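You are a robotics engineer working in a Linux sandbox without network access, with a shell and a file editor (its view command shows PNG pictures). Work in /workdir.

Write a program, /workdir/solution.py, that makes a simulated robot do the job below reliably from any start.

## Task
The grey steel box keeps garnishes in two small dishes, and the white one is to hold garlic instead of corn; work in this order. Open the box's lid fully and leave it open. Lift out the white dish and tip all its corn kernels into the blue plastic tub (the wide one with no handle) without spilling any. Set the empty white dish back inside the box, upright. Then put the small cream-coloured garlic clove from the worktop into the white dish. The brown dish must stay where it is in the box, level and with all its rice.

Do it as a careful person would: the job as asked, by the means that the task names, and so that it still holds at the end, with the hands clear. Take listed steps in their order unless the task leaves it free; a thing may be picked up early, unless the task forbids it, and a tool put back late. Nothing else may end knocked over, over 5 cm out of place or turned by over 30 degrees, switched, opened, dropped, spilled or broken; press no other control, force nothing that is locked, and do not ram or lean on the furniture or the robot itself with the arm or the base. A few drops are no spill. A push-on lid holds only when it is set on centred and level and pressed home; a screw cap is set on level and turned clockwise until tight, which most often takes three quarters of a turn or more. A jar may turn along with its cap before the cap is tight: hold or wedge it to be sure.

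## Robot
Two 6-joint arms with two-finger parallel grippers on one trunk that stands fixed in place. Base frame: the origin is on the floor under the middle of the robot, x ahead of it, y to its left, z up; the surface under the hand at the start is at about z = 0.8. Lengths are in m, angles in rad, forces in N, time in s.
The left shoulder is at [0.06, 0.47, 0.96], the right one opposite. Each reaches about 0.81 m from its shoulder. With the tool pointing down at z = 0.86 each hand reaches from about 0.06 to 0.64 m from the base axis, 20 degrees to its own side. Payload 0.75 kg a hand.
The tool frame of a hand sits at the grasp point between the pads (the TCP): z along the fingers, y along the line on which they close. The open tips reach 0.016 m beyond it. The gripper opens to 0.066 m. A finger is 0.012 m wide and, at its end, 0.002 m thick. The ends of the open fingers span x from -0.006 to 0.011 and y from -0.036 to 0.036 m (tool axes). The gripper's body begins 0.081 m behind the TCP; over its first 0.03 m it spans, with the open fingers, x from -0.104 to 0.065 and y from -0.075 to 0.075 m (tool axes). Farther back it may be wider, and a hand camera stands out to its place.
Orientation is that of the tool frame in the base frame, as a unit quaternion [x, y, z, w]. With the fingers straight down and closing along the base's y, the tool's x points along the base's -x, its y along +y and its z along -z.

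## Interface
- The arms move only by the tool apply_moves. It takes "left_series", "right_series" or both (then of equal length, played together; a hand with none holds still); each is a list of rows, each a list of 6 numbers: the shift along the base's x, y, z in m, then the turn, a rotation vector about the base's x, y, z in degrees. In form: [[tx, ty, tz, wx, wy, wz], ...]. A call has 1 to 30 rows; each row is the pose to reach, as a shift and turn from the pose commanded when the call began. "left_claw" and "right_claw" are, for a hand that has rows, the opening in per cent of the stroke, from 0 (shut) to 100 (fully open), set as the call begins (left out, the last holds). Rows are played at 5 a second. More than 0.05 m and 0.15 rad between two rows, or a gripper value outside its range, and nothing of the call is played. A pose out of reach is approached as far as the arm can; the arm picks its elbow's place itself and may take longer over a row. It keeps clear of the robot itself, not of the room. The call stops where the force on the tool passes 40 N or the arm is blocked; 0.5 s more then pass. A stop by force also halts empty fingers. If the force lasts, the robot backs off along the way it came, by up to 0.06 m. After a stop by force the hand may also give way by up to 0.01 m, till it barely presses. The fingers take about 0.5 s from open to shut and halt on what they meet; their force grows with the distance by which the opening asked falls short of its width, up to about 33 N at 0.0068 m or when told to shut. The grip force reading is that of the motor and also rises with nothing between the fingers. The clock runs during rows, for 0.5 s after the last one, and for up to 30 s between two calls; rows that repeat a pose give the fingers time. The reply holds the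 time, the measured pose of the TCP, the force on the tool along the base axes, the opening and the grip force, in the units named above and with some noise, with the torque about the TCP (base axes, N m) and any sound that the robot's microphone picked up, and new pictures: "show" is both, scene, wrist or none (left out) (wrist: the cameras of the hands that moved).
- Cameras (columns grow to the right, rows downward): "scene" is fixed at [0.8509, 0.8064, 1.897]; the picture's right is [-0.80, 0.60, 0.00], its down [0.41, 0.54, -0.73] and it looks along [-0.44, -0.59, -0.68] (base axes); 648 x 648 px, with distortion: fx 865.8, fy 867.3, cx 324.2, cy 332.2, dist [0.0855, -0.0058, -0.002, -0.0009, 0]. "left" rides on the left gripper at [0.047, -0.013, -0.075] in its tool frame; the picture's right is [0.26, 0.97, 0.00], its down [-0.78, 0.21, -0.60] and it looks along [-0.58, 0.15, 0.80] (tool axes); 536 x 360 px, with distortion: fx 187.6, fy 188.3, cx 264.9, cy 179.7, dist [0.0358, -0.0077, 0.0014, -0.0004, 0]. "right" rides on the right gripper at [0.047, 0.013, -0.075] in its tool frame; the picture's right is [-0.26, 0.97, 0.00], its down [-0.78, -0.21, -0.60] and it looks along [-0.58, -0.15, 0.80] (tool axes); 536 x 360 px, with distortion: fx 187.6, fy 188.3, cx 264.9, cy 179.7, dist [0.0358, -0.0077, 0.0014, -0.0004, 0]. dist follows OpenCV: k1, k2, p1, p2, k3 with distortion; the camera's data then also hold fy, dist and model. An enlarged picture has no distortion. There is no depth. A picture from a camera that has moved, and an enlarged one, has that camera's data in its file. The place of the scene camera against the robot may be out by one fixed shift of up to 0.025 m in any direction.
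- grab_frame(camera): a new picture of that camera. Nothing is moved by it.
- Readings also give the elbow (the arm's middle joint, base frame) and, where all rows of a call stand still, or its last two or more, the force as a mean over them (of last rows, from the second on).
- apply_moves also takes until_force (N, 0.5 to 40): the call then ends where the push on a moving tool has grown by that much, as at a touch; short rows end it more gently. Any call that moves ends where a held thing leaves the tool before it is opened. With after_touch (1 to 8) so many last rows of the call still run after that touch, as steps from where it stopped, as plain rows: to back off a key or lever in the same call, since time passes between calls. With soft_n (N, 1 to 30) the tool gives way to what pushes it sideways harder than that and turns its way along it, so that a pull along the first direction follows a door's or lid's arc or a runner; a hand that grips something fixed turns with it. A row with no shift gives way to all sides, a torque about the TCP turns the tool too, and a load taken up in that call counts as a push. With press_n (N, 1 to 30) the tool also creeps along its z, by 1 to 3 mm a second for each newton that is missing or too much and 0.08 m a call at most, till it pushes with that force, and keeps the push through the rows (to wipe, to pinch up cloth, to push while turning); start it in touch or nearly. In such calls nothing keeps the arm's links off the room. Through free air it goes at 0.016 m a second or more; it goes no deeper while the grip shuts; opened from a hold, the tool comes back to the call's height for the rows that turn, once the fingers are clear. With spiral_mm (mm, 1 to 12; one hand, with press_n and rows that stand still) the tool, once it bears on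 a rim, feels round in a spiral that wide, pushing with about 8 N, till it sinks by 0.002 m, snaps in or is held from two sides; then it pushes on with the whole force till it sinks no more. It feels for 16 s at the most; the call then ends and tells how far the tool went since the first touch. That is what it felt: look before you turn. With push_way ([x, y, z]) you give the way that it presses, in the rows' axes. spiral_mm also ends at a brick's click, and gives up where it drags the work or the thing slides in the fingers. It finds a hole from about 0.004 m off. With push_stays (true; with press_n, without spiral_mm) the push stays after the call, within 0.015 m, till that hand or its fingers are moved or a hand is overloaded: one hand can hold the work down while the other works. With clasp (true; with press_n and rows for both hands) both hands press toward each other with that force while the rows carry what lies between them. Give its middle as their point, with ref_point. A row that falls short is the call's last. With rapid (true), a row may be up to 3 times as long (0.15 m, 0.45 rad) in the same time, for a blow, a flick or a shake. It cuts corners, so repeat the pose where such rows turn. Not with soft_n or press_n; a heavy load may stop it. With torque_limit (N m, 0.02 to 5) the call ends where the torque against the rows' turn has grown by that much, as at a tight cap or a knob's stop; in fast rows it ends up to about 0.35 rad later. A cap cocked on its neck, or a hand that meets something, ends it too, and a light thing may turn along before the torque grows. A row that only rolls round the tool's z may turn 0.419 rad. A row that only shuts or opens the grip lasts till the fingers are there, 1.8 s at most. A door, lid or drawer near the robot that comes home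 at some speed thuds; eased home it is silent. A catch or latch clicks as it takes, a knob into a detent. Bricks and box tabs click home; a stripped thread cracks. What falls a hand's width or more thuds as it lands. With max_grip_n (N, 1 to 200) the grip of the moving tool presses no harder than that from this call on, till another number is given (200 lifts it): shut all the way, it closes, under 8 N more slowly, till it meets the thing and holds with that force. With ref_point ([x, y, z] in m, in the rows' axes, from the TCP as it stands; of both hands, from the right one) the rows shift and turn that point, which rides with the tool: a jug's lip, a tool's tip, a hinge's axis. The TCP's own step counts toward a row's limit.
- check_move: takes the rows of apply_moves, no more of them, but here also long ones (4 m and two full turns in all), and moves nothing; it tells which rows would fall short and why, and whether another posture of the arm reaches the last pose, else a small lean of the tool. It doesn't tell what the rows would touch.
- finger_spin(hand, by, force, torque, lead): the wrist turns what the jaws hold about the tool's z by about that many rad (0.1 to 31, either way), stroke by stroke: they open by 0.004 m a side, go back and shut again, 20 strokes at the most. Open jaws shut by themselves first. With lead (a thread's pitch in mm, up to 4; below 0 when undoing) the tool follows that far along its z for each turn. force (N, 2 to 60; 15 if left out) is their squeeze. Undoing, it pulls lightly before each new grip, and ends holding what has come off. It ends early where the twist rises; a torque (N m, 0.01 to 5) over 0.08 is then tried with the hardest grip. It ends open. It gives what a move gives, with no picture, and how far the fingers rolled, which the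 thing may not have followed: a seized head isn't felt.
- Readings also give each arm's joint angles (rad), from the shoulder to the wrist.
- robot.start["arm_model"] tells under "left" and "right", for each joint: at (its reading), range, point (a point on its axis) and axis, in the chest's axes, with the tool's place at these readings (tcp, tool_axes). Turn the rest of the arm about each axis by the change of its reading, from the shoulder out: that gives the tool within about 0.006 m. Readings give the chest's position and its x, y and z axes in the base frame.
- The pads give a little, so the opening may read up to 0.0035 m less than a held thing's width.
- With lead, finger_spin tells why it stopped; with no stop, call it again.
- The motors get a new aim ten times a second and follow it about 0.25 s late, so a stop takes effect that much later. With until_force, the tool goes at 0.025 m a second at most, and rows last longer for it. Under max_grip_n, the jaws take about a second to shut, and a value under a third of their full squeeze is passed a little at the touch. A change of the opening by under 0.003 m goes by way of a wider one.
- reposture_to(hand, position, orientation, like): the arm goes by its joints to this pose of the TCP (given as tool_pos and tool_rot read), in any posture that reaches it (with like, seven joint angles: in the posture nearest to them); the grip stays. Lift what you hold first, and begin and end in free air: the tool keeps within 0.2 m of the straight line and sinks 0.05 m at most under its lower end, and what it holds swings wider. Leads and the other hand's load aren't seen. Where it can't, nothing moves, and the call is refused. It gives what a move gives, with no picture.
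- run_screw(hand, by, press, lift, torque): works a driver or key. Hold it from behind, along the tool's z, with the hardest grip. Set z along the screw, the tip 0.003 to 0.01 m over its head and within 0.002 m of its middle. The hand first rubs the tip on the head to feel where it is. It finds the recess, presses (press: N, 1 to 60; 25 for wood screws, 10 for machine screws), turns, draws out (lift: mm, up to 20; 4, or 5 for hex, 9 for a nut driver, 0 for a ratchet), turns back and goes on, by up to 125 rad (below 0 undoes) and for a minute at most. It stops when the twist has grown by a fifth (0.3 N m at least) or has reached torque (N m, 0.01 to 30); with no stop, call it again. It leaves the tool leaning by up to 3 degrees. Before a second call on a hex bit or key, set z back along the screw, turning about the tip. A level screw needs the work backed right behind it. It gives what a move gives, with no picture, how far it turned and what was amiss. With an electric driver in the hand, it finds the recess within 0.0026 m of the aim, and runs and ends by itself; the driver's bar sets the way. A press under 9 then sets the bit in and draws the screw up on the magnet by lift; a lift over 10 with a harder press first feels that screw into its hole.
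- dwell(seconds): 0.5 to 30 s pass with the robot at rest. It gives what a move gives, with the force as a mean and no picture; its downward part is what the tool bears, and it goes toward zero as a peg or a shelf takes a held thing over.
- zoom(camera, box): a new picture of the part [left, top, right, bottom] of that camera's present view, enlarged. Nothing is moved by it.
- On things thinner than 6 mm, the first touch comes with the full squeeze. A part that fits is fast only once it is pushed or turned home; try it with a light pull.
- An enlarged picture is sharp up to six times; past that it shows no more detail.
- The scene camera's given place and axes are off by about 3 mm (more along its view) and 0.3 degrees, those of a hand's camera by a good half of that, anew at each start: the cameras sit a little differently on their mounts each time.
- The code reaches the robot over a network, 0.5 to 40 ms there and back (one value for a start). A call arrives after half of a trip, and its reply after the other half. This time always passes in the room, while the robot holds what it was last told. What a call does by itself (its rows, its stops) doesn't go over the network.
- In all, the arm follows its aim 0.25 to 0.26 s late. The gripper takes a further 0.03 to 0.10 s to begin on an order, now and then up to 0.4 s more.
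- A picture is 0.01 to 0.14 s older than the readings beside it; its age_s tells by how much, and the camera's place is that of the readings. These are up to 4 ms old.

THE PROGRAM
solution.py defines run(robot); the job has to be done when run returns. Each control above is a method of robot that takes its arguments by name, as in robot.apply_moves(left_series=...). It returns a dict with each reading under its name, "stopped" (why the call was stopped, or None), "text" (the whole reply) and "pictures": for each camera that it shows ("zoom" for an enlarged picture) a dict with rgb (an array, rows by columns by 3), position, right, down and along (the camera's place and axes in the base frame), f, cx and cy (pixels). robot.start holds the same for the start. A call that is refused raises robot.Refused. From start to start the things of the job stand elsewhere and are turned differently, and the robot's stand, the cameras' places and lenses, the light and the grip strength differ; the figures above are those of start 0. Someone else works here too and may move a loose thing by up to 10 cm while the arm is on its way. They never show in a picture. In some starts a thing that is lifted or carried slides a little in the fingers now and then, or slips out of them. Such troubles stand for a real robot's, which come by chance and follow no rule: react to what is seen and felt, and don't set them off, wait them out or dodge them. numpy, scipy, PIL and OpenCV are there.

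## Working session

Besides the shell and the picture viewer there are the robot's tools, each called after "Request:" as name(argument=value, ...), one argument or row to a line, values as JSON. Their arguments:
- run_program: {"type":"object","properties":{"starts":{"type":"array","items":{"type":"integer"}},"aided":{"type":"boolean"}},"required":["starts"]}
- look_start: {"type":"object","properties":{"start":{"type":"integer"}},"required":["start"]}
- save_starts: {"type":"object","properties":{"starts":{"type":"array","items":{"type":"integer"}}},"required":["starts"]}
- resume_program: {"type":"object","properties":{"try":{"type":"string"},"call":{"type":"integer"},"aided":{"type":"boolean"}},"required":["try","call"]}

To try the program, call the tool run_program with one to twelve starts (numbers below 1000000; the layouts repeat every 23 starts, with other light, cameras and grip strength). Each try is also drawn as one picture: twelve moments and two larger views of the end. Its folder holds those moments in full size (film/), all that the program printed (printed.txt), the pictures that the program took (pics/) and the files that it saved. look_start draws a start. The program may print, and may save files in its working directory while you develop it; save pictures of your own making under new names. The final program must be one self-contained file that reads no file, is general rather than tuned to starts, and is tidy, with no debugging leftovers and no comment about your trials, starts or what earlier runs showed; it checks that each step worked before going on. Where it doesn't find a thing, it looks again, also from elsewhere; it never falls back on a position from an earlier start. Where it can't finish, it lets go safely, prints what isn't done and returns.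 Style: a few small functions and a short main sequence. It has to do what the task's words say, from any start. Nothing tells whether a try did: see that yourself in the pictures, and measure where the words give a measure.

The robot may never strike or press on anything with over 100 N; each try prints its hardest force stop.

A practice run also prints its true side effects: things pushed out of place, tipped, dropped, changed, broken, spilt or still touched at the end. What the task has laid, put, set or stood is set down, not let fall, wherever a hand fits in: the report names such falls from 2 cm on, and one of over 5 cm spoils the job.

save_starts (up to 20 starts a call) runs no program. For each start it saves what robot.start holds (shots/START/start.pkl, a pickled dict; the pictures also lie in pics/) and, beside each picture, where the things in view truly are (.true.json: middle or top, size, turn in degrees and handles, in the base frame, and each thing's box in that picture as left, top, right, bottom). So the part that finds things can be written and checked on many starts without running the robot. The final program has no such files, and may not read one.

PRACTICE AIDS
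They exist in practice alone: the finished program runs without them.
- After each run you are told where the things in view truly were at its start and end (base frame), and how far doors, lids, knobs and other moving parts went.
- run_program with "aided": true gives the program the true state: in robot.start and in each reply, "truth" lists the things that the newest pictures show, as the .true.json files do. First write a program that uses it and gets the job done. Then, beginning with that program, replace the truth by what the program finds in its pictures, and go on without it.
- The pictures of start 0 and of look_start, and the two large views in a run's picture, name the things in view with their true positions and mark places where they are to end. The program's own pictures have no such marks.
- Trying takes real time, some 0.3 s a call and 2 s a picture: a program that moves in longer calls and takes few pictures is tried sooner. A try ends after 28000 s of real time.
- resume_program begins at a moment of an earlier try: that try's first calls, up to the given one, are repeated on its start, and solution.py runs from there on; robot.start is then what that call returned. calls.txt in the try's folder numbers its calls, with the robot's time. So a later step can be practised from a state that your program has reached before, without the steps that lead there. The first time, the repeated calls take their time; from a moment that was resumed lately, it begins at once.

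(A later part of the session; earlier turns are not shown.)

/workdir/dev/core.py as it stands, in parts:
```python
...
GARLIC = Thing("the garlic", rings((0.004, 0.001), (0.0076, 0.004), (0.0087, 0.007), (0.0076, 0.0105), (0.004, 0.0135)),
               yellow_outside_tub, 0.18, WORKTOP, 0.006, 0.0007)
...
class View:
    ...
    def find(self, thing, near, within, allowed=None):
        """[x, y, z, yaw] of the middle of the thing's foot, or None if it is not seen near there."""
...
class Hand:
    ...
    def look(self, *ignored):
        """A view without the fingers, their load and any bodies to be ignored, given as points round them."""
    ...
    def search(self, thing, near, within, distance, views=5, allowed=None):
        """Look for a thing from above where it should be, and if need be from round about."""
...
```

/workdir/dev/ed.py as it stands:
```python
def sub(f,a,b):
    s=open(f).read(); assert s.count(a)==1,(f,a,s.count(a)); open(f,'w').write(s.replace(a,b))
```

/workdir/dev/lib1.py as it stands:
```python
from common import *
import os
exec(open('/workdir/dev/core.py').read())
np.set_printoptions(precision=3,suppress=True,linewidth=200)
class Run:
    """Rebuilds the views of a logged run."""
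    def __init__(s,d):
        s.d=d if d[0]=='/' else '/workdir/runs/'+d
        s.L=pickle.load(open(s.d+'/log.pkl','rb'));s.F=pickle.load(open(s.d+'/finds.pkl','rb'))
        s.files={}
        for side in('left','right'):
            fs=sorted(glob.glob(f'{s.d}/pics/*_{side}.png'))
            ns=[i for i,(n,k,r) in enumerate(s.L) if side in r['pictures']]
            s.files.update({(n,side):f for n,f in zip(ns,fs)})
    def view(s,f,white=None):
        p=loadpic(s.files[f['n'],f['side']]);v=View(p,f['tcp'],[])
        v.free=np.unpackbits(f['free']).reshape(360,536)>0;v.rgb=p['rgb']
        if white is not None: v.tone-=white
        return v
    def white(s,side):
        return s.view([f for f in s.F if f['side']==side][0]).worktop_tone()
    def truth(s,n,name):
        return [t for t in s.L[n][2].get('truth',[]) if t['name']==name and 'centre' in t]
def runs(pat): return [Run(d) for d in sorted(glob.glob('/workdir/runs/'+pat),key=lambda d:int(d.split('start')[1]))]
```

```bash
cd /workdir; sed -n 1,420p solution.py
```

```text
"""Open the steel box, tip the white dish's corn into the blue tub, and put the garlic in the dish.

The hand cameras find each thing by fitting its known outline to the picture. Places are kept as
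the hand that looked reads them, so that the arm's own errors cancel in the move that follows.
A pose is [x, y, z, heading, lean, roll] in m and degrees: the fingers lean from straight down
toward the heading, and roll about their own axis.
"""
from collections import namedtuple
from contextlib import suppress
from itertools import product
from operator import itemgetter
from types import SimpleNamespace

import cv2
import numpy as np
from numpy.linalg import norm
from scipy.optimize import minimize
from scipy.spatial.transform import Rotation

WORKTOP = 0.8
BOX_HALF = np.array([0.09, 0.125])
BOX_FLOOR, BOX_WALL, BOX_TOP = 0.004, 0.065, 0.08
HINGE = np.array([0.09, 0.0, BOX_WALL])
HANDLE = np.array([-0.04, 0.0, 0.106])
DISH_RADIUS, DISH_HEIGHT, DISH_OFF_MIDDLE = 0.0422, 0.03, 0.057
TUB_RADIUS, TUB_FOOT_RADIUS, TUB_HEIGHT = 0.0665, 0.047, 0.09

ARM_LENGTH, WRIST_TO_TCP, FULL_OPENING = 0.606, 0.2, 0.066
EASY_SPAN, WORKING_SPAN, LONGEST_SPAN = 0.555, 0.584, 0.595
STAND_EDGE, STAND_TOP = 0.19, 0.835
TRAVEL_HEIGHT = 0.96
LIFT, CARRY = 0.085, 0.14
TRIES = 8
THINNEST_GRIP = 0.0008
DISH_WALL_SLOPE = 18
PINCH_RADIUS, PINCH_ABOVE_RIM, PINCH_OPENING, WIDE_PINCH = 0.0405, 0.003, 0.021, 0.034
GARLIC_MIDDLE, GARLIC_OPENING, DISH_BOTTOM = 0.007, 0.036, 0.006
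PADS = np.array([0.002, 0.0, 0.009])
POUR = [(15, 0.06, 0.08), (45, 0.03, 0.04), (78, 0.008, 0.02), (122, 0.008, 0.015)]


class Failure(Exception):
    """A step could not be done."""


# ---------------------------------------------------------------- geometry

def about(axis, degrees):
    return Rotation.from_euler(axis, degrees, degrees=True)


def orientation(pose):
    return about("ZYZ", np.transpose([pose[3], 180 - pose[4], pose[5]]))


def direction(degrees):
    return np.array([np.cos(np.radians(degrees)), np.sin(np.radians(degrees)), 0.0])


def bearing(vector):
    return np.degrees(np.arctan2(vector[1], vector[0]))


def up(height):
    return np.array([0.0, 0.0, height])


def rings(*layers):
    """Points on level circles, each given as (radius, height)."""
    return np.array([r * direction(a) + up(z) for r, z in layers for a in range(0, 360, 10)])


def finger(side, width):
    """Corners of one finger in the tool frame."""
    return np.array([[0.002 + x * min(0.006 + 0.3 * back, 0.022), side * (width / 2 + y * (0.003 + 0.34 * back)),
                      0.016 - back] for back in np.linspace(0, 0.076, 9) for x in (-1, 1) for y in (0, 1)])


# ---------------------------------------------------------------- seeing

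def grey_paint(r, g, b):
    glare = np.maximum(b - 0.2, 0)
    return np.where(b - r > 0.55, 0, np.clip(b - r - glare, 0, 0.3))


def blue(r, g, b):
    return np.clip(b - r - 0.3, 0, 0.8)


def pale(r, g, b):
    return np.clip(r - 1.5 * np.clip(b - r - 0.1, 0, 0.3), -1.2, 0.1)


def bright_line(r, g, b):
    ridge = cv2.morphologyEx((r + g + b) / 3, cv2.MORPH_TOPHAT, np.ones((7, 7)))
    return cv2.GaussianBlur(np.minimum(ridge / 0.06, 1), (0, 0), 1)


def yellow(r, g, b):
    return np.clip(g - b - 0.7 * np.abs(r - g - 0.1), 0, 0.6)


def yellow_outside_tub(r, g, b):
    tub = np.uint8(blue(r, g, b) > 0.3)
    for outline in cv2.findContours(tub, cv2.RETR_EXTERNAL, cv2.CHAIN_APPROX_SIMPLE)[0]:
        cv2.fillConvexPoly(tub, cv2.convexHull(outline), 1)
    return yellow(r, g, b) * (1 - tub)


Thing = namedtuple("Thing", "name shape colour contrast foot step height_slack", defaults=[0.008])
BOX = Thing("the box", np.array(list(product(*zip(-BOX_HALF, BOX_HALF), (0, BOX_TOP)))),
            grey_paint, 0.1, WORKTOP, 0.02)
TUB = Thing("the tub", rings((TUB_FOOT_RADIUS, 0), (TUB_RADIUS, TUB_HEIGHT)), blue, 0.3, WORKTOP, 0.02)
DISH = Thing("the white dish", rings((0.02, 0.002), (0.035, 0.016), (DISH_RADIUS, DISH_HEIGHT - 0.001)),
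             pale, 0.4, WORKTOP + BOX_FLOOR, 0.012)
DISH_IN_TUB = DISH._replace(contrast=0.36)
DISH_ON_WORKTOP = DISH._replace(colour=bright_line, contrast=0.29, foot=WORKTOP)
CORN = Thing("the corn", rings((0.028, 0.015)), yellow, 0.1, WORKTOP + BOX_FLOOR, 0.01)
GARLIC = Thing("the garlic", rings((0.004, 0.001), (0.0076, 0.004), (0.0087, 0.007), (0.0076, 0.0105), (0.004, 0.0135)),
               yellow_outside_tub, 0.18, WORKTOP, 0.006, 0.0007)
KERNEL = Thing("a spilt kernel", rings((0.0025, 0.0005), (0.005, 0.002), (0.0025, 0.0035)),
               yellow_outside_tub, 0.1, WORKTOP + BOX_FLOOR / 2, 0.004, 0.0007)


def spots(near, within, step, height, allowed):
    """The points of a level grid round a place that pass a test, if one is given."""
    xs, ys = (middle + np.arange(-half, half + 1e-6, step) for middle, half in zip(near, np.broadcast_to(within, 2)))
    return np.array([spot for spot in np.array(list(product(xs, ys, [height]))) if allowed is None or allowed(spot)])


class View:
    """One picture of a hand camera, without distortion, and the part that the hand leaves free."""

    def __init__(self, picture, tcp, hidden):
        self.lens = np.array([[picture["f"], 0, picture["cx"]], [0, picture["fy"], picture["cy"]], [0, 0, 1]])
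        self.axes = np.array([picture["right"], picture["down"], picture["along"]])
        self.eye, self.tcp = np.array(picture["position"]), tcp
        rgb = cv2.undistort(np.float32(picture["rgb"]) + 4, self.lens, np.array(picture["dist"]))
        self.tone = np.log(cv2.GaussianBlur(np.maximum(rgb, 4), (0, 0), 0.7))
        blocked = np.uint8(rgb.min(axis=2) < 3.9)
        for body in hidden:
            cv2.fillConvexPoly(blocked, cv2.convexHull(np.int32(self.pixels(body))), 1)
        self.free = cv2.dilate(blocked, np.ones((9, 9))) == 0

    def pixels(self, points):
        seen = (points - self.eye) @ (self.lens @ self.axes).T
        return np.float32(seen[:, :2] / np.maximum(seen[:, 2:], 0.005))

    def worktop_tone(self):
        """The worktop's colour, from the warmer of the pixels that it may fill."""
        grid = np.array(list(product(np.arange(0.26, 0.55, 0.005), np.arange(-0.4, 0.5, 0.005), [WORKTOP])))
        u, v = np.int32(self.pixels(grid)).T
        inside = (u >= 0) & (v >= 0) & (u < self.free.shape[1]) & (v < self.free.shape[0])
        u, v = u[inside], v[inside]
        tones = self.tone[v, u][self.free[v, u]]
        warmth = tones[:, 0] - tones[:, 2]
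        return np.median(tones[warmth > np.percentile(warmth, 70)], axis=0)

    def summer(self, values):
        """A function that gives the sum of the values, and the free area, within a convex outline."""
        layers = np.dstack([values * self.free, self.free])
        totals = np.pad(np.cumsum(layers, axis=1, dtype=float), ((0, 0), (1, 0), (0, 0)))

        def total(outline):
            hull = cv2.convexHull(outline)[:, 0]
            hull = np.roll(hull, -hull[:, 1].argmin(), axis=0)
            low = hull[:, 1].argmax()
            rows = np.arange(max(int(np.ceil(hull[0, 1])), 0), min(int(hull[low, 1]) + 1, len(totals)))
            ends = []
            for side in (hull[:low + 1], np.vstack([hull[:1], hull[:low - 1:-1]])):
                at = np.clip(np.interp(rows, side[:, 1], side[:, 0]) + 0.5, 0, totals.shape[1] - 1.001)
                k, part = at.astype(int), at[:, None] % 1
                ends.append((totals[rows, k] * (1 - part) + totals[rows, k + 1] * part).sum(axis=0))
            return ends[0] - ends[1]
        return total

    def contrast(self, total, points):
        """Mean value inside an outline and in a band round it; None where too little is in view."""
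        outline = self.pixels(points)
        middle = outline.mean(axis=0)
        inner, outer = total(outline), total(middle + 1.35 * (outline - middle))
        band = outer - inner
        if inner[1] < np.clip(0.3 * cv2.contourArea(cv2.convexHull(outline)), 20, 8000) or band[1] < 0.12 * inner[1]:
            return None
        return inner[0] / inner[1], band[0] / band[1]

    def fit(self, thing, total, start, yaw):
        """Slide, turn and tilt the thing's outline until it best covers the thing in the picture."""
        middle = thing.shape.mean(axis=0)
        sight = (start + middle - self.eye) / (self.eye - start - middle)[2]
        slack = np.array([0.04, 0.04, thing.height_slack, 0.2, 0.05, 0.05])
        weight = 0.1 * np.sqrt(total(self.pixels(thing.shape + start))[1])

        def placed(x):
            """The outline's points as seen, and the foot's place with the hand's tilt error taken out."""
            tilt = Rotation.from_rotvec([x[4], x[5], 0])
            centre = start + middle + [x[0], x[1], 0] - x[2] * sight
            points = centre + (tilt * Rotation.from_rotvec(up(np.radians(yaw) + x[3]))).apply(thing.shape - middle)
            return points, self.tcp + tilt.inv().apply(centre - self.tcp) - middle

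        def cost(x):
            points, foot = placed(x)
            return weight * np.sum((np.r_[foot - start, x[3:]] / slack) ** 2) - total(self.pixels(points))[0]

        x = np.zeros(6)
        for size in (0.6, -0.4, 0.2):
            corners = np.vstack([x, x + size * np.diag([thing.step, thing.step, *slack[2:]])])
            x = minimize(cost, x, method="Nelder-Mead", options=dict(initial_simplex=corners, maxfev=350)).x
        points, foot = placed(x)
        return np.r_[foot, yaw + np.degrees(x[3])], points

    def find_rim(self, thing, values, candidates):
        """Find a dish that has the worktop's colour by the bright line of its rim."""
        layers = np.float32(np.dstack([values * self.free, self.free]))

        def along(radius):
            ring = self.pixels(np.vstack(candidates[:, None] + rings((radius, DISH_HEIGHT))))
            return cv2.remap(layers, ring.reshape(len(candidates), -1, 2), None, cv2.INTER_LINEAR).mean(axis=1).T

        (on_rim, in_view), (round_it, _) = along(DISH_RADIUS - 0.001), along(DISH_RADIUS + 0.006)
        scores = (on_rim - round_it) / np.maximum(in_view, 0.67)
        return np.r_[candidates[scores.argmax()], 0] if scores.max() > thing.contrast else None

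    def find(self, thing, near, within, allowed=None):
        """[x, y, z, yaw] of the middle of the thing's foot, or None if it is not seen near there."""
        values = thing.colour(*self.tone.transpose(2, 0, 1))
        if thing is DISH_ON_WORKTOP:
            return self.find_rim(thing, values, spots(near, within, 0.002, thing.foot, allowed))
        total = self.summer(values)
        best, start, levels = 0, None, None
        for spot in spots(near, within, thing.step, thing.foot, allowed):
            means = self.contrast(total, thing.shape + spot)
            if means and means[0] - means[1] > best:
                best, start, levels = means[0] - means[1], spot, means
        if best < thing.contrast / 2:
            return None
        evidence = self.summer(np.clip((values - np.mean(levels)) / (best / 2), -1, 1))
        place, points = self.fit(thing, evidence, start, near[3] if len(near) > 3 else 0)
        means = self.contrast(total, points)
        stands_out = means and means[0] - means[1] > thing.contrast
        return place if stands_out and norm(place[:3] - start) < 0.012 + thing.shape[:, 0].max() else None

    def yellow_area(self, vessel, margin):
        """How much of a vessel's inside is yellower than the rest of it by the margin, in square metres."""
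        inside = np.zeros(self.free.shape, np.uint8)
        outline = self.pixels(rings((0.036, DISH_HEIGHT)) + vessel[:3])
        cv2.fillConvexPoly(inside, cv2.convexHull(np.int32(outline)), 1)
        tones = self.tone[(inside > 0) & self.free]
        if not tones.size:
            raise Failure("the fingers hide what is to be checked")
        tint = (tones[:, 0] + tones[:, 1]) / 2 - tones[:, 2]
        return np.pi * 0.036 ** 2 * np.sum(tint > np.percentile(tint, 25) + margin) / inside.sum()


# ---------------------------------------------------------------- planning

def shifted(pose, shift):
    return pose + np.r_[shift, 0, 0, 0]


def drawn_back(pose, distance):
    return shifted(pose, orientation(pose).apply([0, 0, -distance]))


def raised(pose, height):
    return shifted(pose, up(height))


def padded(pose):
    """The pose that has the middle of the fingers' pads where the given one has the TCP."""
    return shifted(pose, -orientation(pose).apply(PADS))


def in_box(box, point):
    """A point given in the box's own frame, in the base frame."""
    return box[:3] + about("z", box[3]).apply(point)


def path(poses, step):
    """The rows that lead from the first pose through the others."""
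    rows = []
    for a, b in zip(poses, poses[1:]):
        count = max(norm(b[:3] - a[:3]) / step, np.abs(b[3:] - a[3:]).sum() / 8, 1)
        rows += list(np.linspace(a, b, int(np.ceil(count)) + 1)[1:])
    return rows


def gripper(width):
    """Points on the fingers, the rail, the camera mounts and the wrist, in the tool frame."""
    rail = product((-0.03, 0, 0.03), np.linspace(-0.075, 0.075, 11), (-0.081, -0.12))
    mounts = product(np.linspace(-0.104, 0.065, 12), (-0.03, 0, 0.03), (-0.081, -0.12))
    wrist = rings((0.045, -0.16), (0.045, -0.2), (0.045, -0.24))[::3]
    return np.vstack([finger(-1, width), finger(1, width), list(rail), list(mounts), wrist])


def outside(points, low, high):
    gap = np.maximum(np.array(low) - points, points - high)
    return norm(np.maximum(gap, 0), axis=1) + np.minimum(gap.max(axis=1), 0)


def room_in_tub(pose, body, tub):
    """The least distance from the body to the wall of the tub that it reaches into."""
    points = orientation(pose).apply(body) + pose[:3] - tub[:3]
    wall = np.interp(points[:, 2], (0, TUB_HEIGHT), (TUB_FOOT_RADIUS, TUB_RADIUS)) - 0.002
    return np.maximum(wall - norm(points[:, :2], axis=1), points[:, 2] - TUB_HEIGHT).min()


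def clearance(poses, body, box, vessels):
    """The least distance from the body to the open box, the things behind it, the stand and round vessels."""
    points = np.vstack([orientation(pose).apply(body) + pose[:3] for pose in poses])
    local = about("z", -box[3]).apply(points - box[:3])
    beyond = outside(local[:, :2], -BOX_HALF, BOX_HALF)
    walls = max((np.maximum(one_side, local[:, 2] - BOX_WALL) for one_side in (beyond, -beyond - 0.003)), key=np.min)
    hook = outside(local, [-0.104, -0.055, -1], [-0.09, 0, 0.05])
    hook_grip = outside(local, [-0.122, -0.017, -1], [-0.09, 0.017, 0.043])
    behind = outside(local, [BOX_HALF[0], -1, 0], [1, 1, 0.25])
    stand = outside(points, [-1, -1, 0], [STAND_EDGE, 1, STAND_TOP])
    rounds = [np.maximum(norm(points[:, :2] - place[:2], axis=1) - thing.shape[:, 0].max(),
                         points[:, 2] - place[2] - thing.shape[:, 2].max()) for thing, place in vessels]
    return np.min([walls, hook, hook_grip, behind, stand, *rounds])


# ---------------------------------------------------------------- one arm

class Hand:
    """One arm with its gripper and camera."""

    def __init__(self, robot, side):
        self.robot, self.side = robot, side
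        self.shoulder = np.add(robot.start["arm_model"][side]["point"][1], robot.start["chest position"])
        self.outward = np.sign(self.shoulder[1])
        self.read(robot.start)
        self.pose, self.commanded = np.r_[self.position, 0, 0, 0], self.rotation
        self.white = None
        self.load = None
        self.berth = None

    def read(self, reply):
        self.position = np.array(reply[self.side + "_tool_pos"])
        self.rotation = Rotation.from_quat(reply[self.side + "_tool_rot"])
        self.width, self.squeeze = reply[self.side + "_grip_width"], reply[self.side + "_gripper_force"]

    def span(self, pose):
        """The line from the shoulder to the wrist."""
        return drawn_back(pose, WRIST_TO_TCP)[:3] - self.shoulder

    def reaches(self, *poses):
        """Whether the arm can take these poses well inside its length and its wrist's ranges."""
        poses = np.array(poses)
        tool = orientation(poses.T)
        span = poses[:, :3] - tool.apply(up(WRIST_TO_TCP)) - self.shoulder
        length = norm(span, axis=1)
        if length.max() > WORKING_SPAN or length.min() < 0.23:
            return False
        slope = np.degrees(np.arcsin(span[:, 2] / length) - np.arccos(length / ARM_LENGTH))
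        wrist = about("ZY", np.c_[bearing(span.T), 90 - slope]).inv() * tool
        twist, bend, spin = np.abs(wrist.as_euler("ZYZ", degrees=True)).T
        return twist.max() < 130 and bend.min() > 15 and bend.max() < 120 and spin.max() < 165

    def drawn_in(self, pose, length):
        """The pose, shifted on the level so that the arm need not stretch beyond the length."""
        span = self.span(pose)
        excess = norm(span[:2]) - np.sqrt(length ** 2 - span[2] ** 2)
        return shifted(pose, -max(excess, 0) * direction(bearing(span)))

    def play(self, rows, **options):
        """Play rows in one call. Returns how many were done, and what stopped the rest."""
        series, turn = [], self.commanded
        for row in rows:
            wanted = (orientation(row) * turn.inv()).as_rotvec()
            turn = Rotation.from_rotvec(wanted * 0.145 / max(norm(wanted), 0.145)) * turn
            series.append([*(row - self.pose)[:3], *(turn * self.commanded.inv()).as_rotvec(degrees=True)])
        try:
            reply = self.robot.apply_moves(**{self.side + "_series": np.array(series).tolist()}, **options)
        except self.robot.Refused as refusal:
            raise Failure(f"a move was refused ({refusal})") from refusal
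        self.read(reply)
        if not reply["stopped"] and "out of reach" not in reply["text"]:
            self.pose, self.commanded = rows[-1], turn
            return len(rows), None
        done = np.argmin([norm(row[:3] - self.position) + 0.2 * (orientation(row) * self.rotation.inv()).magnitude()
                          for row in rows])
        self.pose, self.commanded = np.r_[self.position, rows[done][3:]], self.rotation
        if "left the tool" in reply["text"]:
            self.load = None
            raise Failure(f"what the {self.side} hand held slipped out")
        return done, reply["stopped"] or "out of reach"

    def claw(self, opening):
        return {} if opening is None else {self.side + "_claw": 100 * opening / FULL_OPENING}

    def move(self, *poses, step=0.03, opening=None):
        """Go through the poses. The joints' friction can pass for a touch, so it takes several stops to end it."""
        rows = [self.drawn_in(row, LONGEST_SPAN) for row in path([self.pose, *poses], step)]
        stops = 0
        while rows:
            done, trouble = self.play(rows[:22], **self.claw(opening))
            rows = rows[done:]
            if trouble:
                stops, rows = stops + 1, path([self.pose, *rows], step)
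            if stops > 3:
                raise Failure(f"the {self.side} hand was held up ({trouble})")

    def glide(self, pose, way=None):
        """Come down on a line, along the fingers if no way is given, in short steps that each make up
        for the soft arm's straying. A touch ends it and is eased. Returns the height that is left."""
        way = orientation(pose).apply(up(1)) if way is None else way
        free_lead = self.pose[:3] - self.position
        for _ in range(25):
            rest, height = (pose[:3] - self.position) @ way, self.position[2]
            if rest < 0.001:
                break
            step = min(np.clip(0.3 * rest, 0.0035, 0.012), rest)
            _, stopped = self.play([shifted(pose, self.pose[:3] - self.position - (rest - step) * way)])
            lead = self.pose[:3] - self.position
            if not stopped and (self.position[2] - height) / way[2] > 0.7 * step:
                free_lead = lead
            elif stopped or (lead - free_lead)[2] / way[2] > (1.7 if rest < 0.02 else 2.7) * step:
                self.play([np.r_[self.position + free_lead + up(0.002), pose[3:]]])
                break
```

```bash
cd /workdir; sed -n 420,846p solution.py
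```

```text
                break
        return self.position[2] - pose[2]

    def grip(self, opening, force=200):
        self.play([self.pose] * (5 if force > 8 else 10), max_grip_n=force, **self.claw(opening))

    def hold(self, points, berth):
        """Note the held thing: points round it, as seen from the TCP at the pose where it can be set down."""
        self.load, self.berth = orientation(berth).inv().apply(points - berth[:3]), berth

    def release(self):
        self.grip(max(self.width + 0.01, 0.018))
        self.load = None
        self.move(raised(self.pose, LIFT), step=0.015)

    def set_down(self):
        self.move(raised(self.berth, CARRY), raised(self.berth, 0.08), step=0.02)
        for _ in range(2):
            if self.glide(raised(self.berth, -0.003), way=up(-1)) < 0.012:
                break
        self.release()

    def fingertips(self):
        """The height of the lowest point of the fingers."""
        return self.position[2] + self.rotation.apply(gripper(self.width))[:, 2].min()

    def travel(self, pose, opening=None):
        """Go to a pose by way of a height that clears the tub and the box."""
        ends = [self.drawn_in(raised(p, max(TRAVEL_HEIGHT - p[2], 0)), EASY_SPAN) for p in (self.pose, pose)]
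        self.move(*ends, pose, opening=opening)

    def park(self):
        self.travel(np.array([0.3, 0.38 * self.outward, 1.1, -20 * self.outward, 0, 0]))

    def vantage(self, point, distance):
        """The most upright pose that points the fingers at a point from a distance, with the arm at ease."""
        heading = bearing(point - self.shoulder)
        poses = [drawn_back(np.r_[point, heading, lean, heading], distance) for lean in range(0, 65, 5)]
        return next((pose for pose in poses if self.reaches(pose) and norm(self.span(pose)) < EASY_SPAN), poses[-1])

    def look(self, *ignored):
        """A view without the fingers, their load and any bodies to be ignored, given as points round them."""
        picture = self.robot.grab_frame(camera=self.side)["pictures"][self.side]
        parts = [finger(-1, self.width), finger(1, self.width)] + ([] if self.load is None else [self.load])
        view = View(picture, self.position, [*(self.rotation.apply(p) + self.position for p in parts), *ignored])
        if self.white is None:
            self.white = view.worktop_tone()
        view.tone -= self.white
        return view

    def search(self, thing, near, within, distance, views=5, allowed=None):
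        """Look for a thing from above where it should be, and if need be from round about."""
        for dx, dy in ((0, 0), (-0.06, 0), (0.07, 0), (-0.03, 0.12), (-0.03, -0.12))[:views]:
            point = np.array([near[0] + dx, near[1] + dy, thing.foot + thing.shape[:, 2].max()])
            self.travel(self.vantage(point, distance))
            if self.load is None and self.width < FULL_OPENING - 0.005:
                self.grip(FULL_OPENING)
            place = self.look().find(thing, near, within, allowed)
            if place is not None:
                return place
        raise Failure(f"{thing.name} was not found")

    def home_in(self, thing, place, offset, opening=None, distances=(0.085, 0.05, 0.028)):
        """Approach a pose that is fixed to a thing, and look for the thing again from each distance."""
        self.travel(drawn_back(shifted(offset, place[:3]), distances[0]), opening=opening)
        for distance in distances:
            if distance < distances[0]:
                self.glide(drawn_back(shifted(offset, place[:3]), distance))
            seen = self.look().find(thing, place, 3 * thing.step)
            if seen is None or norm(seen[:2] - place[:2]) > 0.035:
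                raise Failure(f"{thing.name} is no longer where it was")
            place = seen
        return place


# ---------------------------------------------------------------- the lid

def on_lid(box, point, angle):
    """Where a point, given in the box's frame with the lid shut, is with the lid opened by the angle."""
    return in_box(box, HINGE + about("y", angle).apply(point - HINGE))


def at_handle(box, angle):
    return drawn_back(np.r_[on_lid(box, HANDLE, angle), 90 + box[3], 25, 0], 0.004)


def under_lid(box, angle):
    return np.r_[on_lid(box, HINGE + [-0.14, 0.08, 0], angle), box[3] - 28, 57, 0]


def take_handle(hand, box):
    """Grip the lid's handle. Returns the box's place as this grip gives it."""
    seen = hand.search(BOX, box, 0.12, 0.22)
    seen = hand.home_in(BOX, seen, shifted(at_handle(seen, 0), -seen[:3]), distances=[0.08])
    if norm(seen[:2] - box[:2]) > 0.035:
        raise Failure("the box is no longer where it was")
    hand.move(drawn_back(at_handle(seen, 0), 0.04), opening=0.04)
    hand.glide(at_handle(seen, 0))
    hand.grip(0, force=15)
    if not 0.002 < hand.width < 0.014:
        raise Failure("the lid's handle was missed")
    return seen + np.r_[hand.position - at_handle(seen, 0)[:3], 0]


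def open_lid(left, right, job):
    """The right hand raises the lid by its handle, then the left one swings it over from beneath."""
    job.box = left.search(BOX, left.search(BOX, [0.43, -0.1], 0.16, 0.24), 0.04, 0.2)
    left.park()
    box = take_handle(right, job.box)
    arc = [at_handle(box, angle) for angle in range(0, 49, 4)]
    entry = under_lid(job.box, 30)
    right.move(*arc[1:])
    if right.width < 0.002:
        raise Failure("the lid's handle slipped out")
    left.move(shifted(entry, [-0.08, 0.06, 0.1]), shifted(entry, [-0.05, 0.02, 0.01]), opening=0)
    left.move(entry, under_lid(job.box, 36), step=0.015)
    right.grip(0.025)
    right.move(shifted(right.pose, [0.01, -0.02, 0.05]))
    right.park()
    left.move(*[under_lid(job.box, angle) for angle in np.linspace(36, 91, 16)[1:]])
    left.move(shifted(left.pose, [-0.12, 0.04, 0.04]), opening=FULL_OPENING)
    corn = left.search(CORN, in_box(job.box, [0, 0.03, 0]), (0.06, 0.11), 0.19)
    note_home(job, left.search(DISH, corn, 0.024, 0.15))


def note_home(job, dish):
    """Take the white dish's place as its own, and place the box and the brown dish by it."""
    to_middle = about("z", job.box[3]).apply([0, np.sign(job.box[1] - dish[1]) * DISH_OFF_MIDDLE, 0])
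    job.home = dish
    job.box = np.r_[dish[:3] + to_middle - up(BOX_FLOOR), job.box[3]]
    job.brown_dish = dish[:3] + 2 * to_middle


# ---------------------------------------------------------------- the corn

def best_of(options, what):
    """The entry with the highest merit among (merit, entry) pairs."""
    if not options:
        raise Failure(f"{what} is out of reach")
    return max(options, key=itemgetter(0))[1]


def plan_pinch(hand, job):
    """A pose, relative to the foot of the dish at its place, with one finger inside the rim and one outside."""
    toward = bearing(job.home[:3] - hand.shoulder)
    body = gripper(PINCH_OPENING)
    options = []
    for aside, lean, veer in product(range(-24, 20, 8), range(12, 36, 3), (-15, 0, 15, 30)):
        side, heading = 180 + hand.outward * aside, toward + hand.outward * veer
        rim = PINCH_RADIUS * direction(side) + up(DISH_HEIGHT + PINCH_ABOVE_RIM)
        pinch = np.r_[rim, heading, lean, heading + hand.outward * (90 - aside)]
        pose = shifted(pinch, job.home[:3])
        if hand.reaches(pose, raised(pose, 0.05)):
            room = clearance([pose], body, job.box, [(TUB, job.tub)])
            wall_slope = -lean * np.cos(np.radians(heading - side))
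            options.append((min(room, job.pinch_room) - 0.0004 * abs(wall_slope - DISH_WALL_SLOPE), pinch))
    return best_of(options, DISH.name)


def adapted_pinches(hand, pinch, opening, job):
    """The pinch, turned and rocked to fit where the dish has fallen, as (merit, pose). The pads rock the dish along."""
    straight = pinch[5] - pinch[3] + bearing(job.dish[:3] - hand.shoulder)
    pads = pinch[:3] + orientation(pinch).apply(PADS)
    body = gripper(opening)
    in_tub = job.dish_seen_as is DISH_IN_TUB
    for turn, rock in product(straight + np.arange(-150, 151, 15), range(-40, 41, 5)):
        heading, pitch, roll = (about("z", turn) * orientation(pinch) * about("x", rock)).as_euler("ZYZ", degrees=True)
        heading -= 360 * np.round((heading - roll - pinch[3] + pinch[5] - turn) / 360)
        offset = padded(np.r_[about("z", turn).apply(pads), heading, 180 - pitch, roll])
        pose = shifted(offset, job.dish[:3])
        if hand.reaches(pose, raised(pose, 0.05)):
            room = clearance([pose], body, job.box, [(DISH, job.brown_dish)] + ([] if in_tub else [(TUB, job.tub)]))
            room = min(room, room_in_tub(pose, body, job.tub)) if in_tub else room
            if room > -0.002:
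                yield min(room, 0.008) - 0.0002 * abs(rock) - 0.00001 * abs(turn), offset


def plan_dish(left, right, job):
    """The hand for the dish, its pinch at the dish's own place, its pinch where the dish is, and its opening."""
    if norm(job.dish[:2] - job.home[:2]) < 0.009:
        pinch = plan_pinch(left, job)
        return left, pinch, pinch, PINCH_OPENING
    opening = WIDE_PINCH if job.dish_seen_as is DISH_ON_WORKTOP else PINCH_OPENING
    options = []
    for hand, bonus in ((left, 0.005), (right, 0)):
        pinch = plan_pinch(hand, job)
        options += [(merit + bonus, (hand, pinch, offset, opening))
                    for merit, offset in adapted_pinches(hand, pinch, opening, job)]
    return best_of(options, DISH.name)


def take_dish(hand, pinch, offset, opening, job):
    """Lift the dish by its rim."""
    seen = hand.home_in(job.dish_seen_as, job.dish, offset, opening)
    if hand.glide(shifted(offset, seen[:3])) > 0.005:
        job.pinch_room += 0.005
        raise Failure("the fingers did not get down to the dish")
    hand.grip(0)
    if not THINNEST_GRIP < hand.width < 0.014:
        raise Failure("the dish's rim was missed")
    home = (job.home + seen - job.dish)[:3]
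    hand.hold(DISH.shape * [1.15, 1.15, 1] + home, shifted(pinch, home))
    hand.move(raised(hand.pose, CARRY), step=0.012)


def pouring_poses(pinch, tub, heading):
    """Poses that tip the held dish about its far lip over the middle of the tub."""
    lip = orientation(pinch).inv().apply(DISH_RADIUS * direction(pinch[3]) + up(DISH_HEIGHT) - pinch[:3])
    poses = []
    for tip, ahead, height in POUR:
        pose = np.r_[tub[:3] + ahead * direction(heading) + up(TUB_HEIGHT + height), heading, pinch[4] - tip, pinch[5]]
        poses.append(shifted(pose, -orientation(pose).apply(lip)))
    return poses


def plan_pour(hand, pinch, job):
    """The direction in which the dish is tipped with the most room."""
    straight = pinch[5] + bearing(job.tub[:3] - hand.shoulder)
    body = gripper(0.004)
    options = []
    for heading in straight + np.arange(-160, 161, 5):
        poses = pouring_poses(pinch, job.tub, heading)
        if hand.reaches(*poses):
            way = path([hand.pose, poses[0]], 0.02)[::2]
            room = min(clearance(path(poses, 0.03), body, job.box, [(TUB, job.tub)]),
                       clearance(way, np.vstack([body, hand.load]), job.box, [(TUB, job.tub)]))
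            options.append((min(room, 0.025) - 0.00005 * abs(heading - hand.pose[3]), heading))
    return best_of(options, TUB.name)


def tub_stays(hand, job):
    """Look at the tub again, and tell whether it still stands where it did."""
    seen = hand.look().find(TUB, job.tub, 0.12)
    if seen is None:
        raise Failure("the tub is no longer where it was")
    moved, job.tub = norm(seen[:2] - job.tub[:2]), seen
    return moved < 0.02


def pour(hand, pinch, job):
    for _ in range(4):
        heading = plan_pour(hand, pinch, job)
        hand.move(pouring_poses(pinch, job.tub, heading)[0], step=0.02)
        if tub_stays(hand, job):
            break
    else:
        raise Failure("the tub does not stand still")
    *tipping, tipped = pouring_poses(pinch, job.tub, heading)
    hand.move(*tipping, step=0.02)
    hand.move(*[tipped + [0, 0, 0, 0, swing, 0] for swing in (0, 6, 0, 6, 0, 0, 0)], step=0.005)
    hand.move(*tipping[::-1])


def find_dish(hand, job):
    """Find the white dish upright in the box or, should it have fallen, in the tub or on the worktop."""
    def in_the_open(spot):
        return np.any(np.abs(spot[:2] - job.box[:2]) > BOX_HALF + 0.03) and norm(spot[:2] - job.tub[:2]) > 0.08

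    places = [(DISH, job.home, 0.048, None), (DISH_IN_TUB, job.tub, 0.012, None),
              (DISH_ON_WORKTOP, (job.home + job.tub) / 2 - [0.04, 0, 0, 0], (0.132, 0.18), in_the_open)]
    for views, (thing, near, within, allowed) in product((1, 5), places):
        with suppress(Failure):
            job.dish, job.dish_seen_as = hand.search(thing, near, within, 0.15, views, allowed), thing
            if job.dish[2] > DISH.foot - 0.016:
                return
    raise Failure("the white dish was not found standing upright")


def holds_corn(hand, job):
    find_dish(hand, job)
    return hand.look().yellow_area(job.dish, 0.15) > 15e-6


def corn_in_tub(hand, job):
    job.tub = hand.search(TUB, job.tub, 0.12, 0.15)
    return hand.look().yellow_area(job.tub, 0.4) > 300e-6


def empty_dish(left, right, job):
    """The left hand pours. The right one only puts back a dish that has fallen where the left one has no room."""
    job.tub = left.search(TUB, [0.4, 0.22], 0.2, 0.22)
    full = holds_corn(left, job)
    hand, pinch, offset, opening = plan_dish(left, right, job)
    if hand is right:
        left.park()
    take_dish(hand, pinch, offset, opening, job)
    if full and hand is left:
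        pour(hand, pinch, job)
    hand.set_down()
    if hand is right:
        right.park()
    if holds_corn(left, job) or job.dish_seen_as is not DISH:
        raise Failure("the white dish is not back in the box and empty")
    if not corn_in_tub(left, job):
        print("Not done: the corn has left the dish, but it is not in the tub")


# ---------------------------------------------------------------- the garlic

def reach_options(hand, point, opening, box, vessels):
    """Poses with the fingers' pads at a point, as (merit, pose): roomy, upright and with level fingertips."""
    toward = bearing(point - hand.shoulder)
    body = gripper(opening)
    options = []
    for lean, veer, spin in product((0, 10, 20, 30, 40), range(-90, 91, 15), range(-120, 121, 15)):
        pose = padded(np.r_[point, toward + veer, lean, veer + spin])
        slant = abs(orientation(pose).apply([0, 1, 0])[2])
        if (lean or not veer) and slant < 0.26 and hand.reaches(pose, raised(pose, 0.05)):
            room = clearance([pose], body, box, vessels)
            stretch = max(norm(hand.span(pose)) + 0.03 - EASY_SPAN, 0)
            strain = 0.0002 * lean + 0.03 * slant + 0.3 * stretch + 0.00001 * abs(spin)
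            options.append((min(2 * room, 0.018 + 0.5 * room, 0.03) - strain, pose))
    return options


def plan_garlic(hands, garlic, job):
    """The hand that best takes the garlic and brings it into the dish, and its two poses relative to them."""
    vessels = [(TUB, job.tub), (DISH, job.brown_dish), (DISH, job.dish)]
    options = []
    for hand in hands:
        picks = reach_options(hand, garlic[:3] + up(GARLIC_MIDDLE), GARLIC_OPENING, job.box, vessels)
        drops = reach_options(hand, job.dish[:3] + up(DISH_BOTTOM + GARLIC_MIDDLE), 0.026, job.box, vessels[:2])
        if picks and drops:
            (pick_merit, pick), (drop_merit, drop) = (max(found, key=itemgetter(0)) for found in (picks, drops))
            plan = hand, shifted(pick, -garlic[:3]), shifted(drop, -job.dish[:3])
            options.append((2 * pick_merit + drop_merit, plan))
    return best_of(options, GARLIC.name)


def take_garlic(hand, garlic, pick):
    """Feel for the worktop with the garlic between the open fingers, see that it lies right, and lift it."""
    thing = GARLIC
    for _ in range(4):
        garlic = hand.home_in(thing, garlic, pick, GARLIC_OPENING)
        hand.glide(raised(shifted(pick, garlic[:3]), -0.01), way=up(-1))
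        thing = GARLIC._replace(foot=np.clip(hand.fingertips(), WORKTOP - 0.006, WORKTOP + 0.006))
        garlic = hand.look().find(thing, garlic, 0.018)
        if garlic is None:
            raise Failure("the garlic is no longer where it was")
        astray = garlic[:3] + up(GARLIC_MIDDLE) - hand.position - hand.rotation.apply(PADS)
        if np.all(np.abs(hand.rotation.inv().apply(astray)) < (0.004, 0.007, 0.0033)):
            break
        pick = shifted(pick, np.clip(astray / 2, -0.003, 0.003) * [1, 1, 0])
        hand.move(raised(hand.pose, LIFT))
    else:
        raise Failure("the fingers did not get round the garlic")
    hand.grip(0, force=7)
    if not 0.008 < hand.width < 0.026:
        raise Failure("the garlic was missed")
    hand.hold(GARLIC.shape + garlic[:3], np.r_[hand.position, pick[3:]])
    hand.move(raised(hand.pose, LIFT), step=0.015)
    if hand.width < 0.008:
        hand.load = None
        raise Failure("the garlic slipped out")


def garlic_in_dish(hand, job):
    job.dish = hand.search(DISH, job.dish, 0.036, 0.15)
    return hand.look().find(GARLIC._replace(foot=job.dish[2] + DISH_BOTTOM), job.dish, 0.024) is not None


def add_garlic(left, right, job):
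    def in_the_open(spot):
        return all(norm(spot[:2] - place[:2]) > radius
                   for place, radius in ((job.tub, 0.055), (job.dish, 0.04), (job.brown_dish, 0.045)))

    if garlic_in_dish(left, job):
        return
    garlic = left.search(GARLIC, [0.34, 0.05], (0.13, 0.33), 0.25, allowed=in_the_open)
    garlic = left.search(GARLIC, garlic, 0.03, 0.15, views=1, allowed=in_the_open)
    hand, pick, drop = plan_garlic((left, right), garlic, job)
    if hand is right:
        left.park()
        garlic = right.search(GARLIC, garlic, 0.03, 0.15, allowed=in_the_open)
    take_garlic(hand, garlic, pick)
    job.dish = hand.home_in(DISH, job.dish, drop, distances=(0.085, 0.042))
    for _ in range(2):
        if hand.glide(shifted(drop, job.dish[:3])) < 0.01:
            break
    hand.release()
    if not garlic_in_dish(hand, job):
        raise Failure("the garlic is not in the white dish")


# ---------------------------------------------------------------- the job

def withdraw(*hands):
    for hand in hands:
        with suppress(Failure):
            if hand.load is not None:
                hand.set_down()
        with suppress(Failure):
            if hand.squeeze > 3 and THINNEST_GRIP < hand.width < 0.05:
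                hand.grip(max(hand.width + 0.012, 0.02))
            hand.load = None
            hand.park()


def check_for_spills(left, right, job):
    """Look over the box and the worktop, and report any corn that lies there."""
    dishes = [DISH.shape + place[:3] for place in (job.home, job.brown_dish)]
    right.park()
    for point in (job.home[:3], (job.home + job.tub)[:3] / 2):
        left.travel(left.vantage(point, 0.18), opening=FULL_OPENING)
        if left.look(*dishes).find(KERNEL, [0.4, point[1]], (0.14, 0.16)) is not None:
            print("Not done: some corn lies spilt outside the tub")
            return


def run(robot):
    hands = Hand(robot, "left"), Hand(robot, "right")
    job = SimpleNamespace(pinch_room=0.011)
    steps = [(open_lid, "open the lid"), (empty_dish, "empty the white dish into the tub"),
             (add_garlic, "put the garlic into the white dish"), (check_for_spills, "check for spilt corn")]
    withdraw(*hands)
    for number, (step, _) in enumerate(steps):
        for _ in range(TRIES):
            try:
                step(*hands, job)
                break
            except Failure as failure:
                print(f"Trouble: {failure}")
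                withdraw(*hands)
        else:
            print("Not done:", "; ".join(name for _, name in steps[number:]))
            return
    withdraw(*hands)
```

```bash
cd /workdir; cat dev/ed.py; cat dev/w13.py
```

```text
def sub(f,a,b):
    s=open(f).read(); assert s.count(a)==1,(f,a,s.count(a)); open(f,'w').write(s.replace(a,b))
from lib1 import *
import sys
ims=[]
for d in sorted(glob.glob(f'/workdir/runs/{sys.argv[1]}_start*')):
    fs=sorted(glob.glob(d+'/pics/*_left.png'))
    for f in fs[-2:]:
        a=cv2.imread(f)[:190,50:450,::-1].copy();cv2.putText(a,d[-3:]+' '+os.path.basename(f)[:3],(4,16),0,.5,(0,255,0),1);ims.append(a)
sheet(ims,4,'/tmp/a.png')
```

```bash
cd /workdir/dev; python - <<'E'
from ed import sub
sub('p3_job.py',"< (0.004, 0.007, 0.0033)","< (0.006, 0.007, 0.0033)")
sub('p3_job.py',"garlic = right.search(GARLIC, garlic, 0.03, 0.15, allowed=in_the_open)","garlic = right.search(GARLIC, garlic, 0.048, 0.15, allowed=in_the_open)")
sub('p2_hand.py',"seen = self.look().find(thing, place, 3 * thing.step)","seen = self.look().find(thing, place, max(3 * thing.step, 0.03))")
E
cat p1_see.py p2_hand.py p3_job.py > core.py; diff core.py ../solution.py; cp core.py ../solution.py; cp core.py core_050.py; python -m py_compile ../solution.py && awk 'length>120' ../solution.py
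```

```text
488c488
<             seen = self.look().find(thing, place, max(3 * thing.step, 0.03))
---
>             seen = self.look().find(thing, place, 3 * thing.step)
760c760
<         if np.all(np.abs(hand.rotation.inv().apply(astray)) < (0.006, 0.007, 0.0033)):
---
>         if np.all(np.abs(hand.rotation.inv().apply(astray)) < (0.004, 0.007, 0.0033)):
793c793
<         garlic = right.search(GARLIC, garlic, 0.048, 0.15, allowed=in_the_open)
---
>         garlic = right.search(GARLIC, garlic, 0.03, 0.15, allowed=in_the_open)
```

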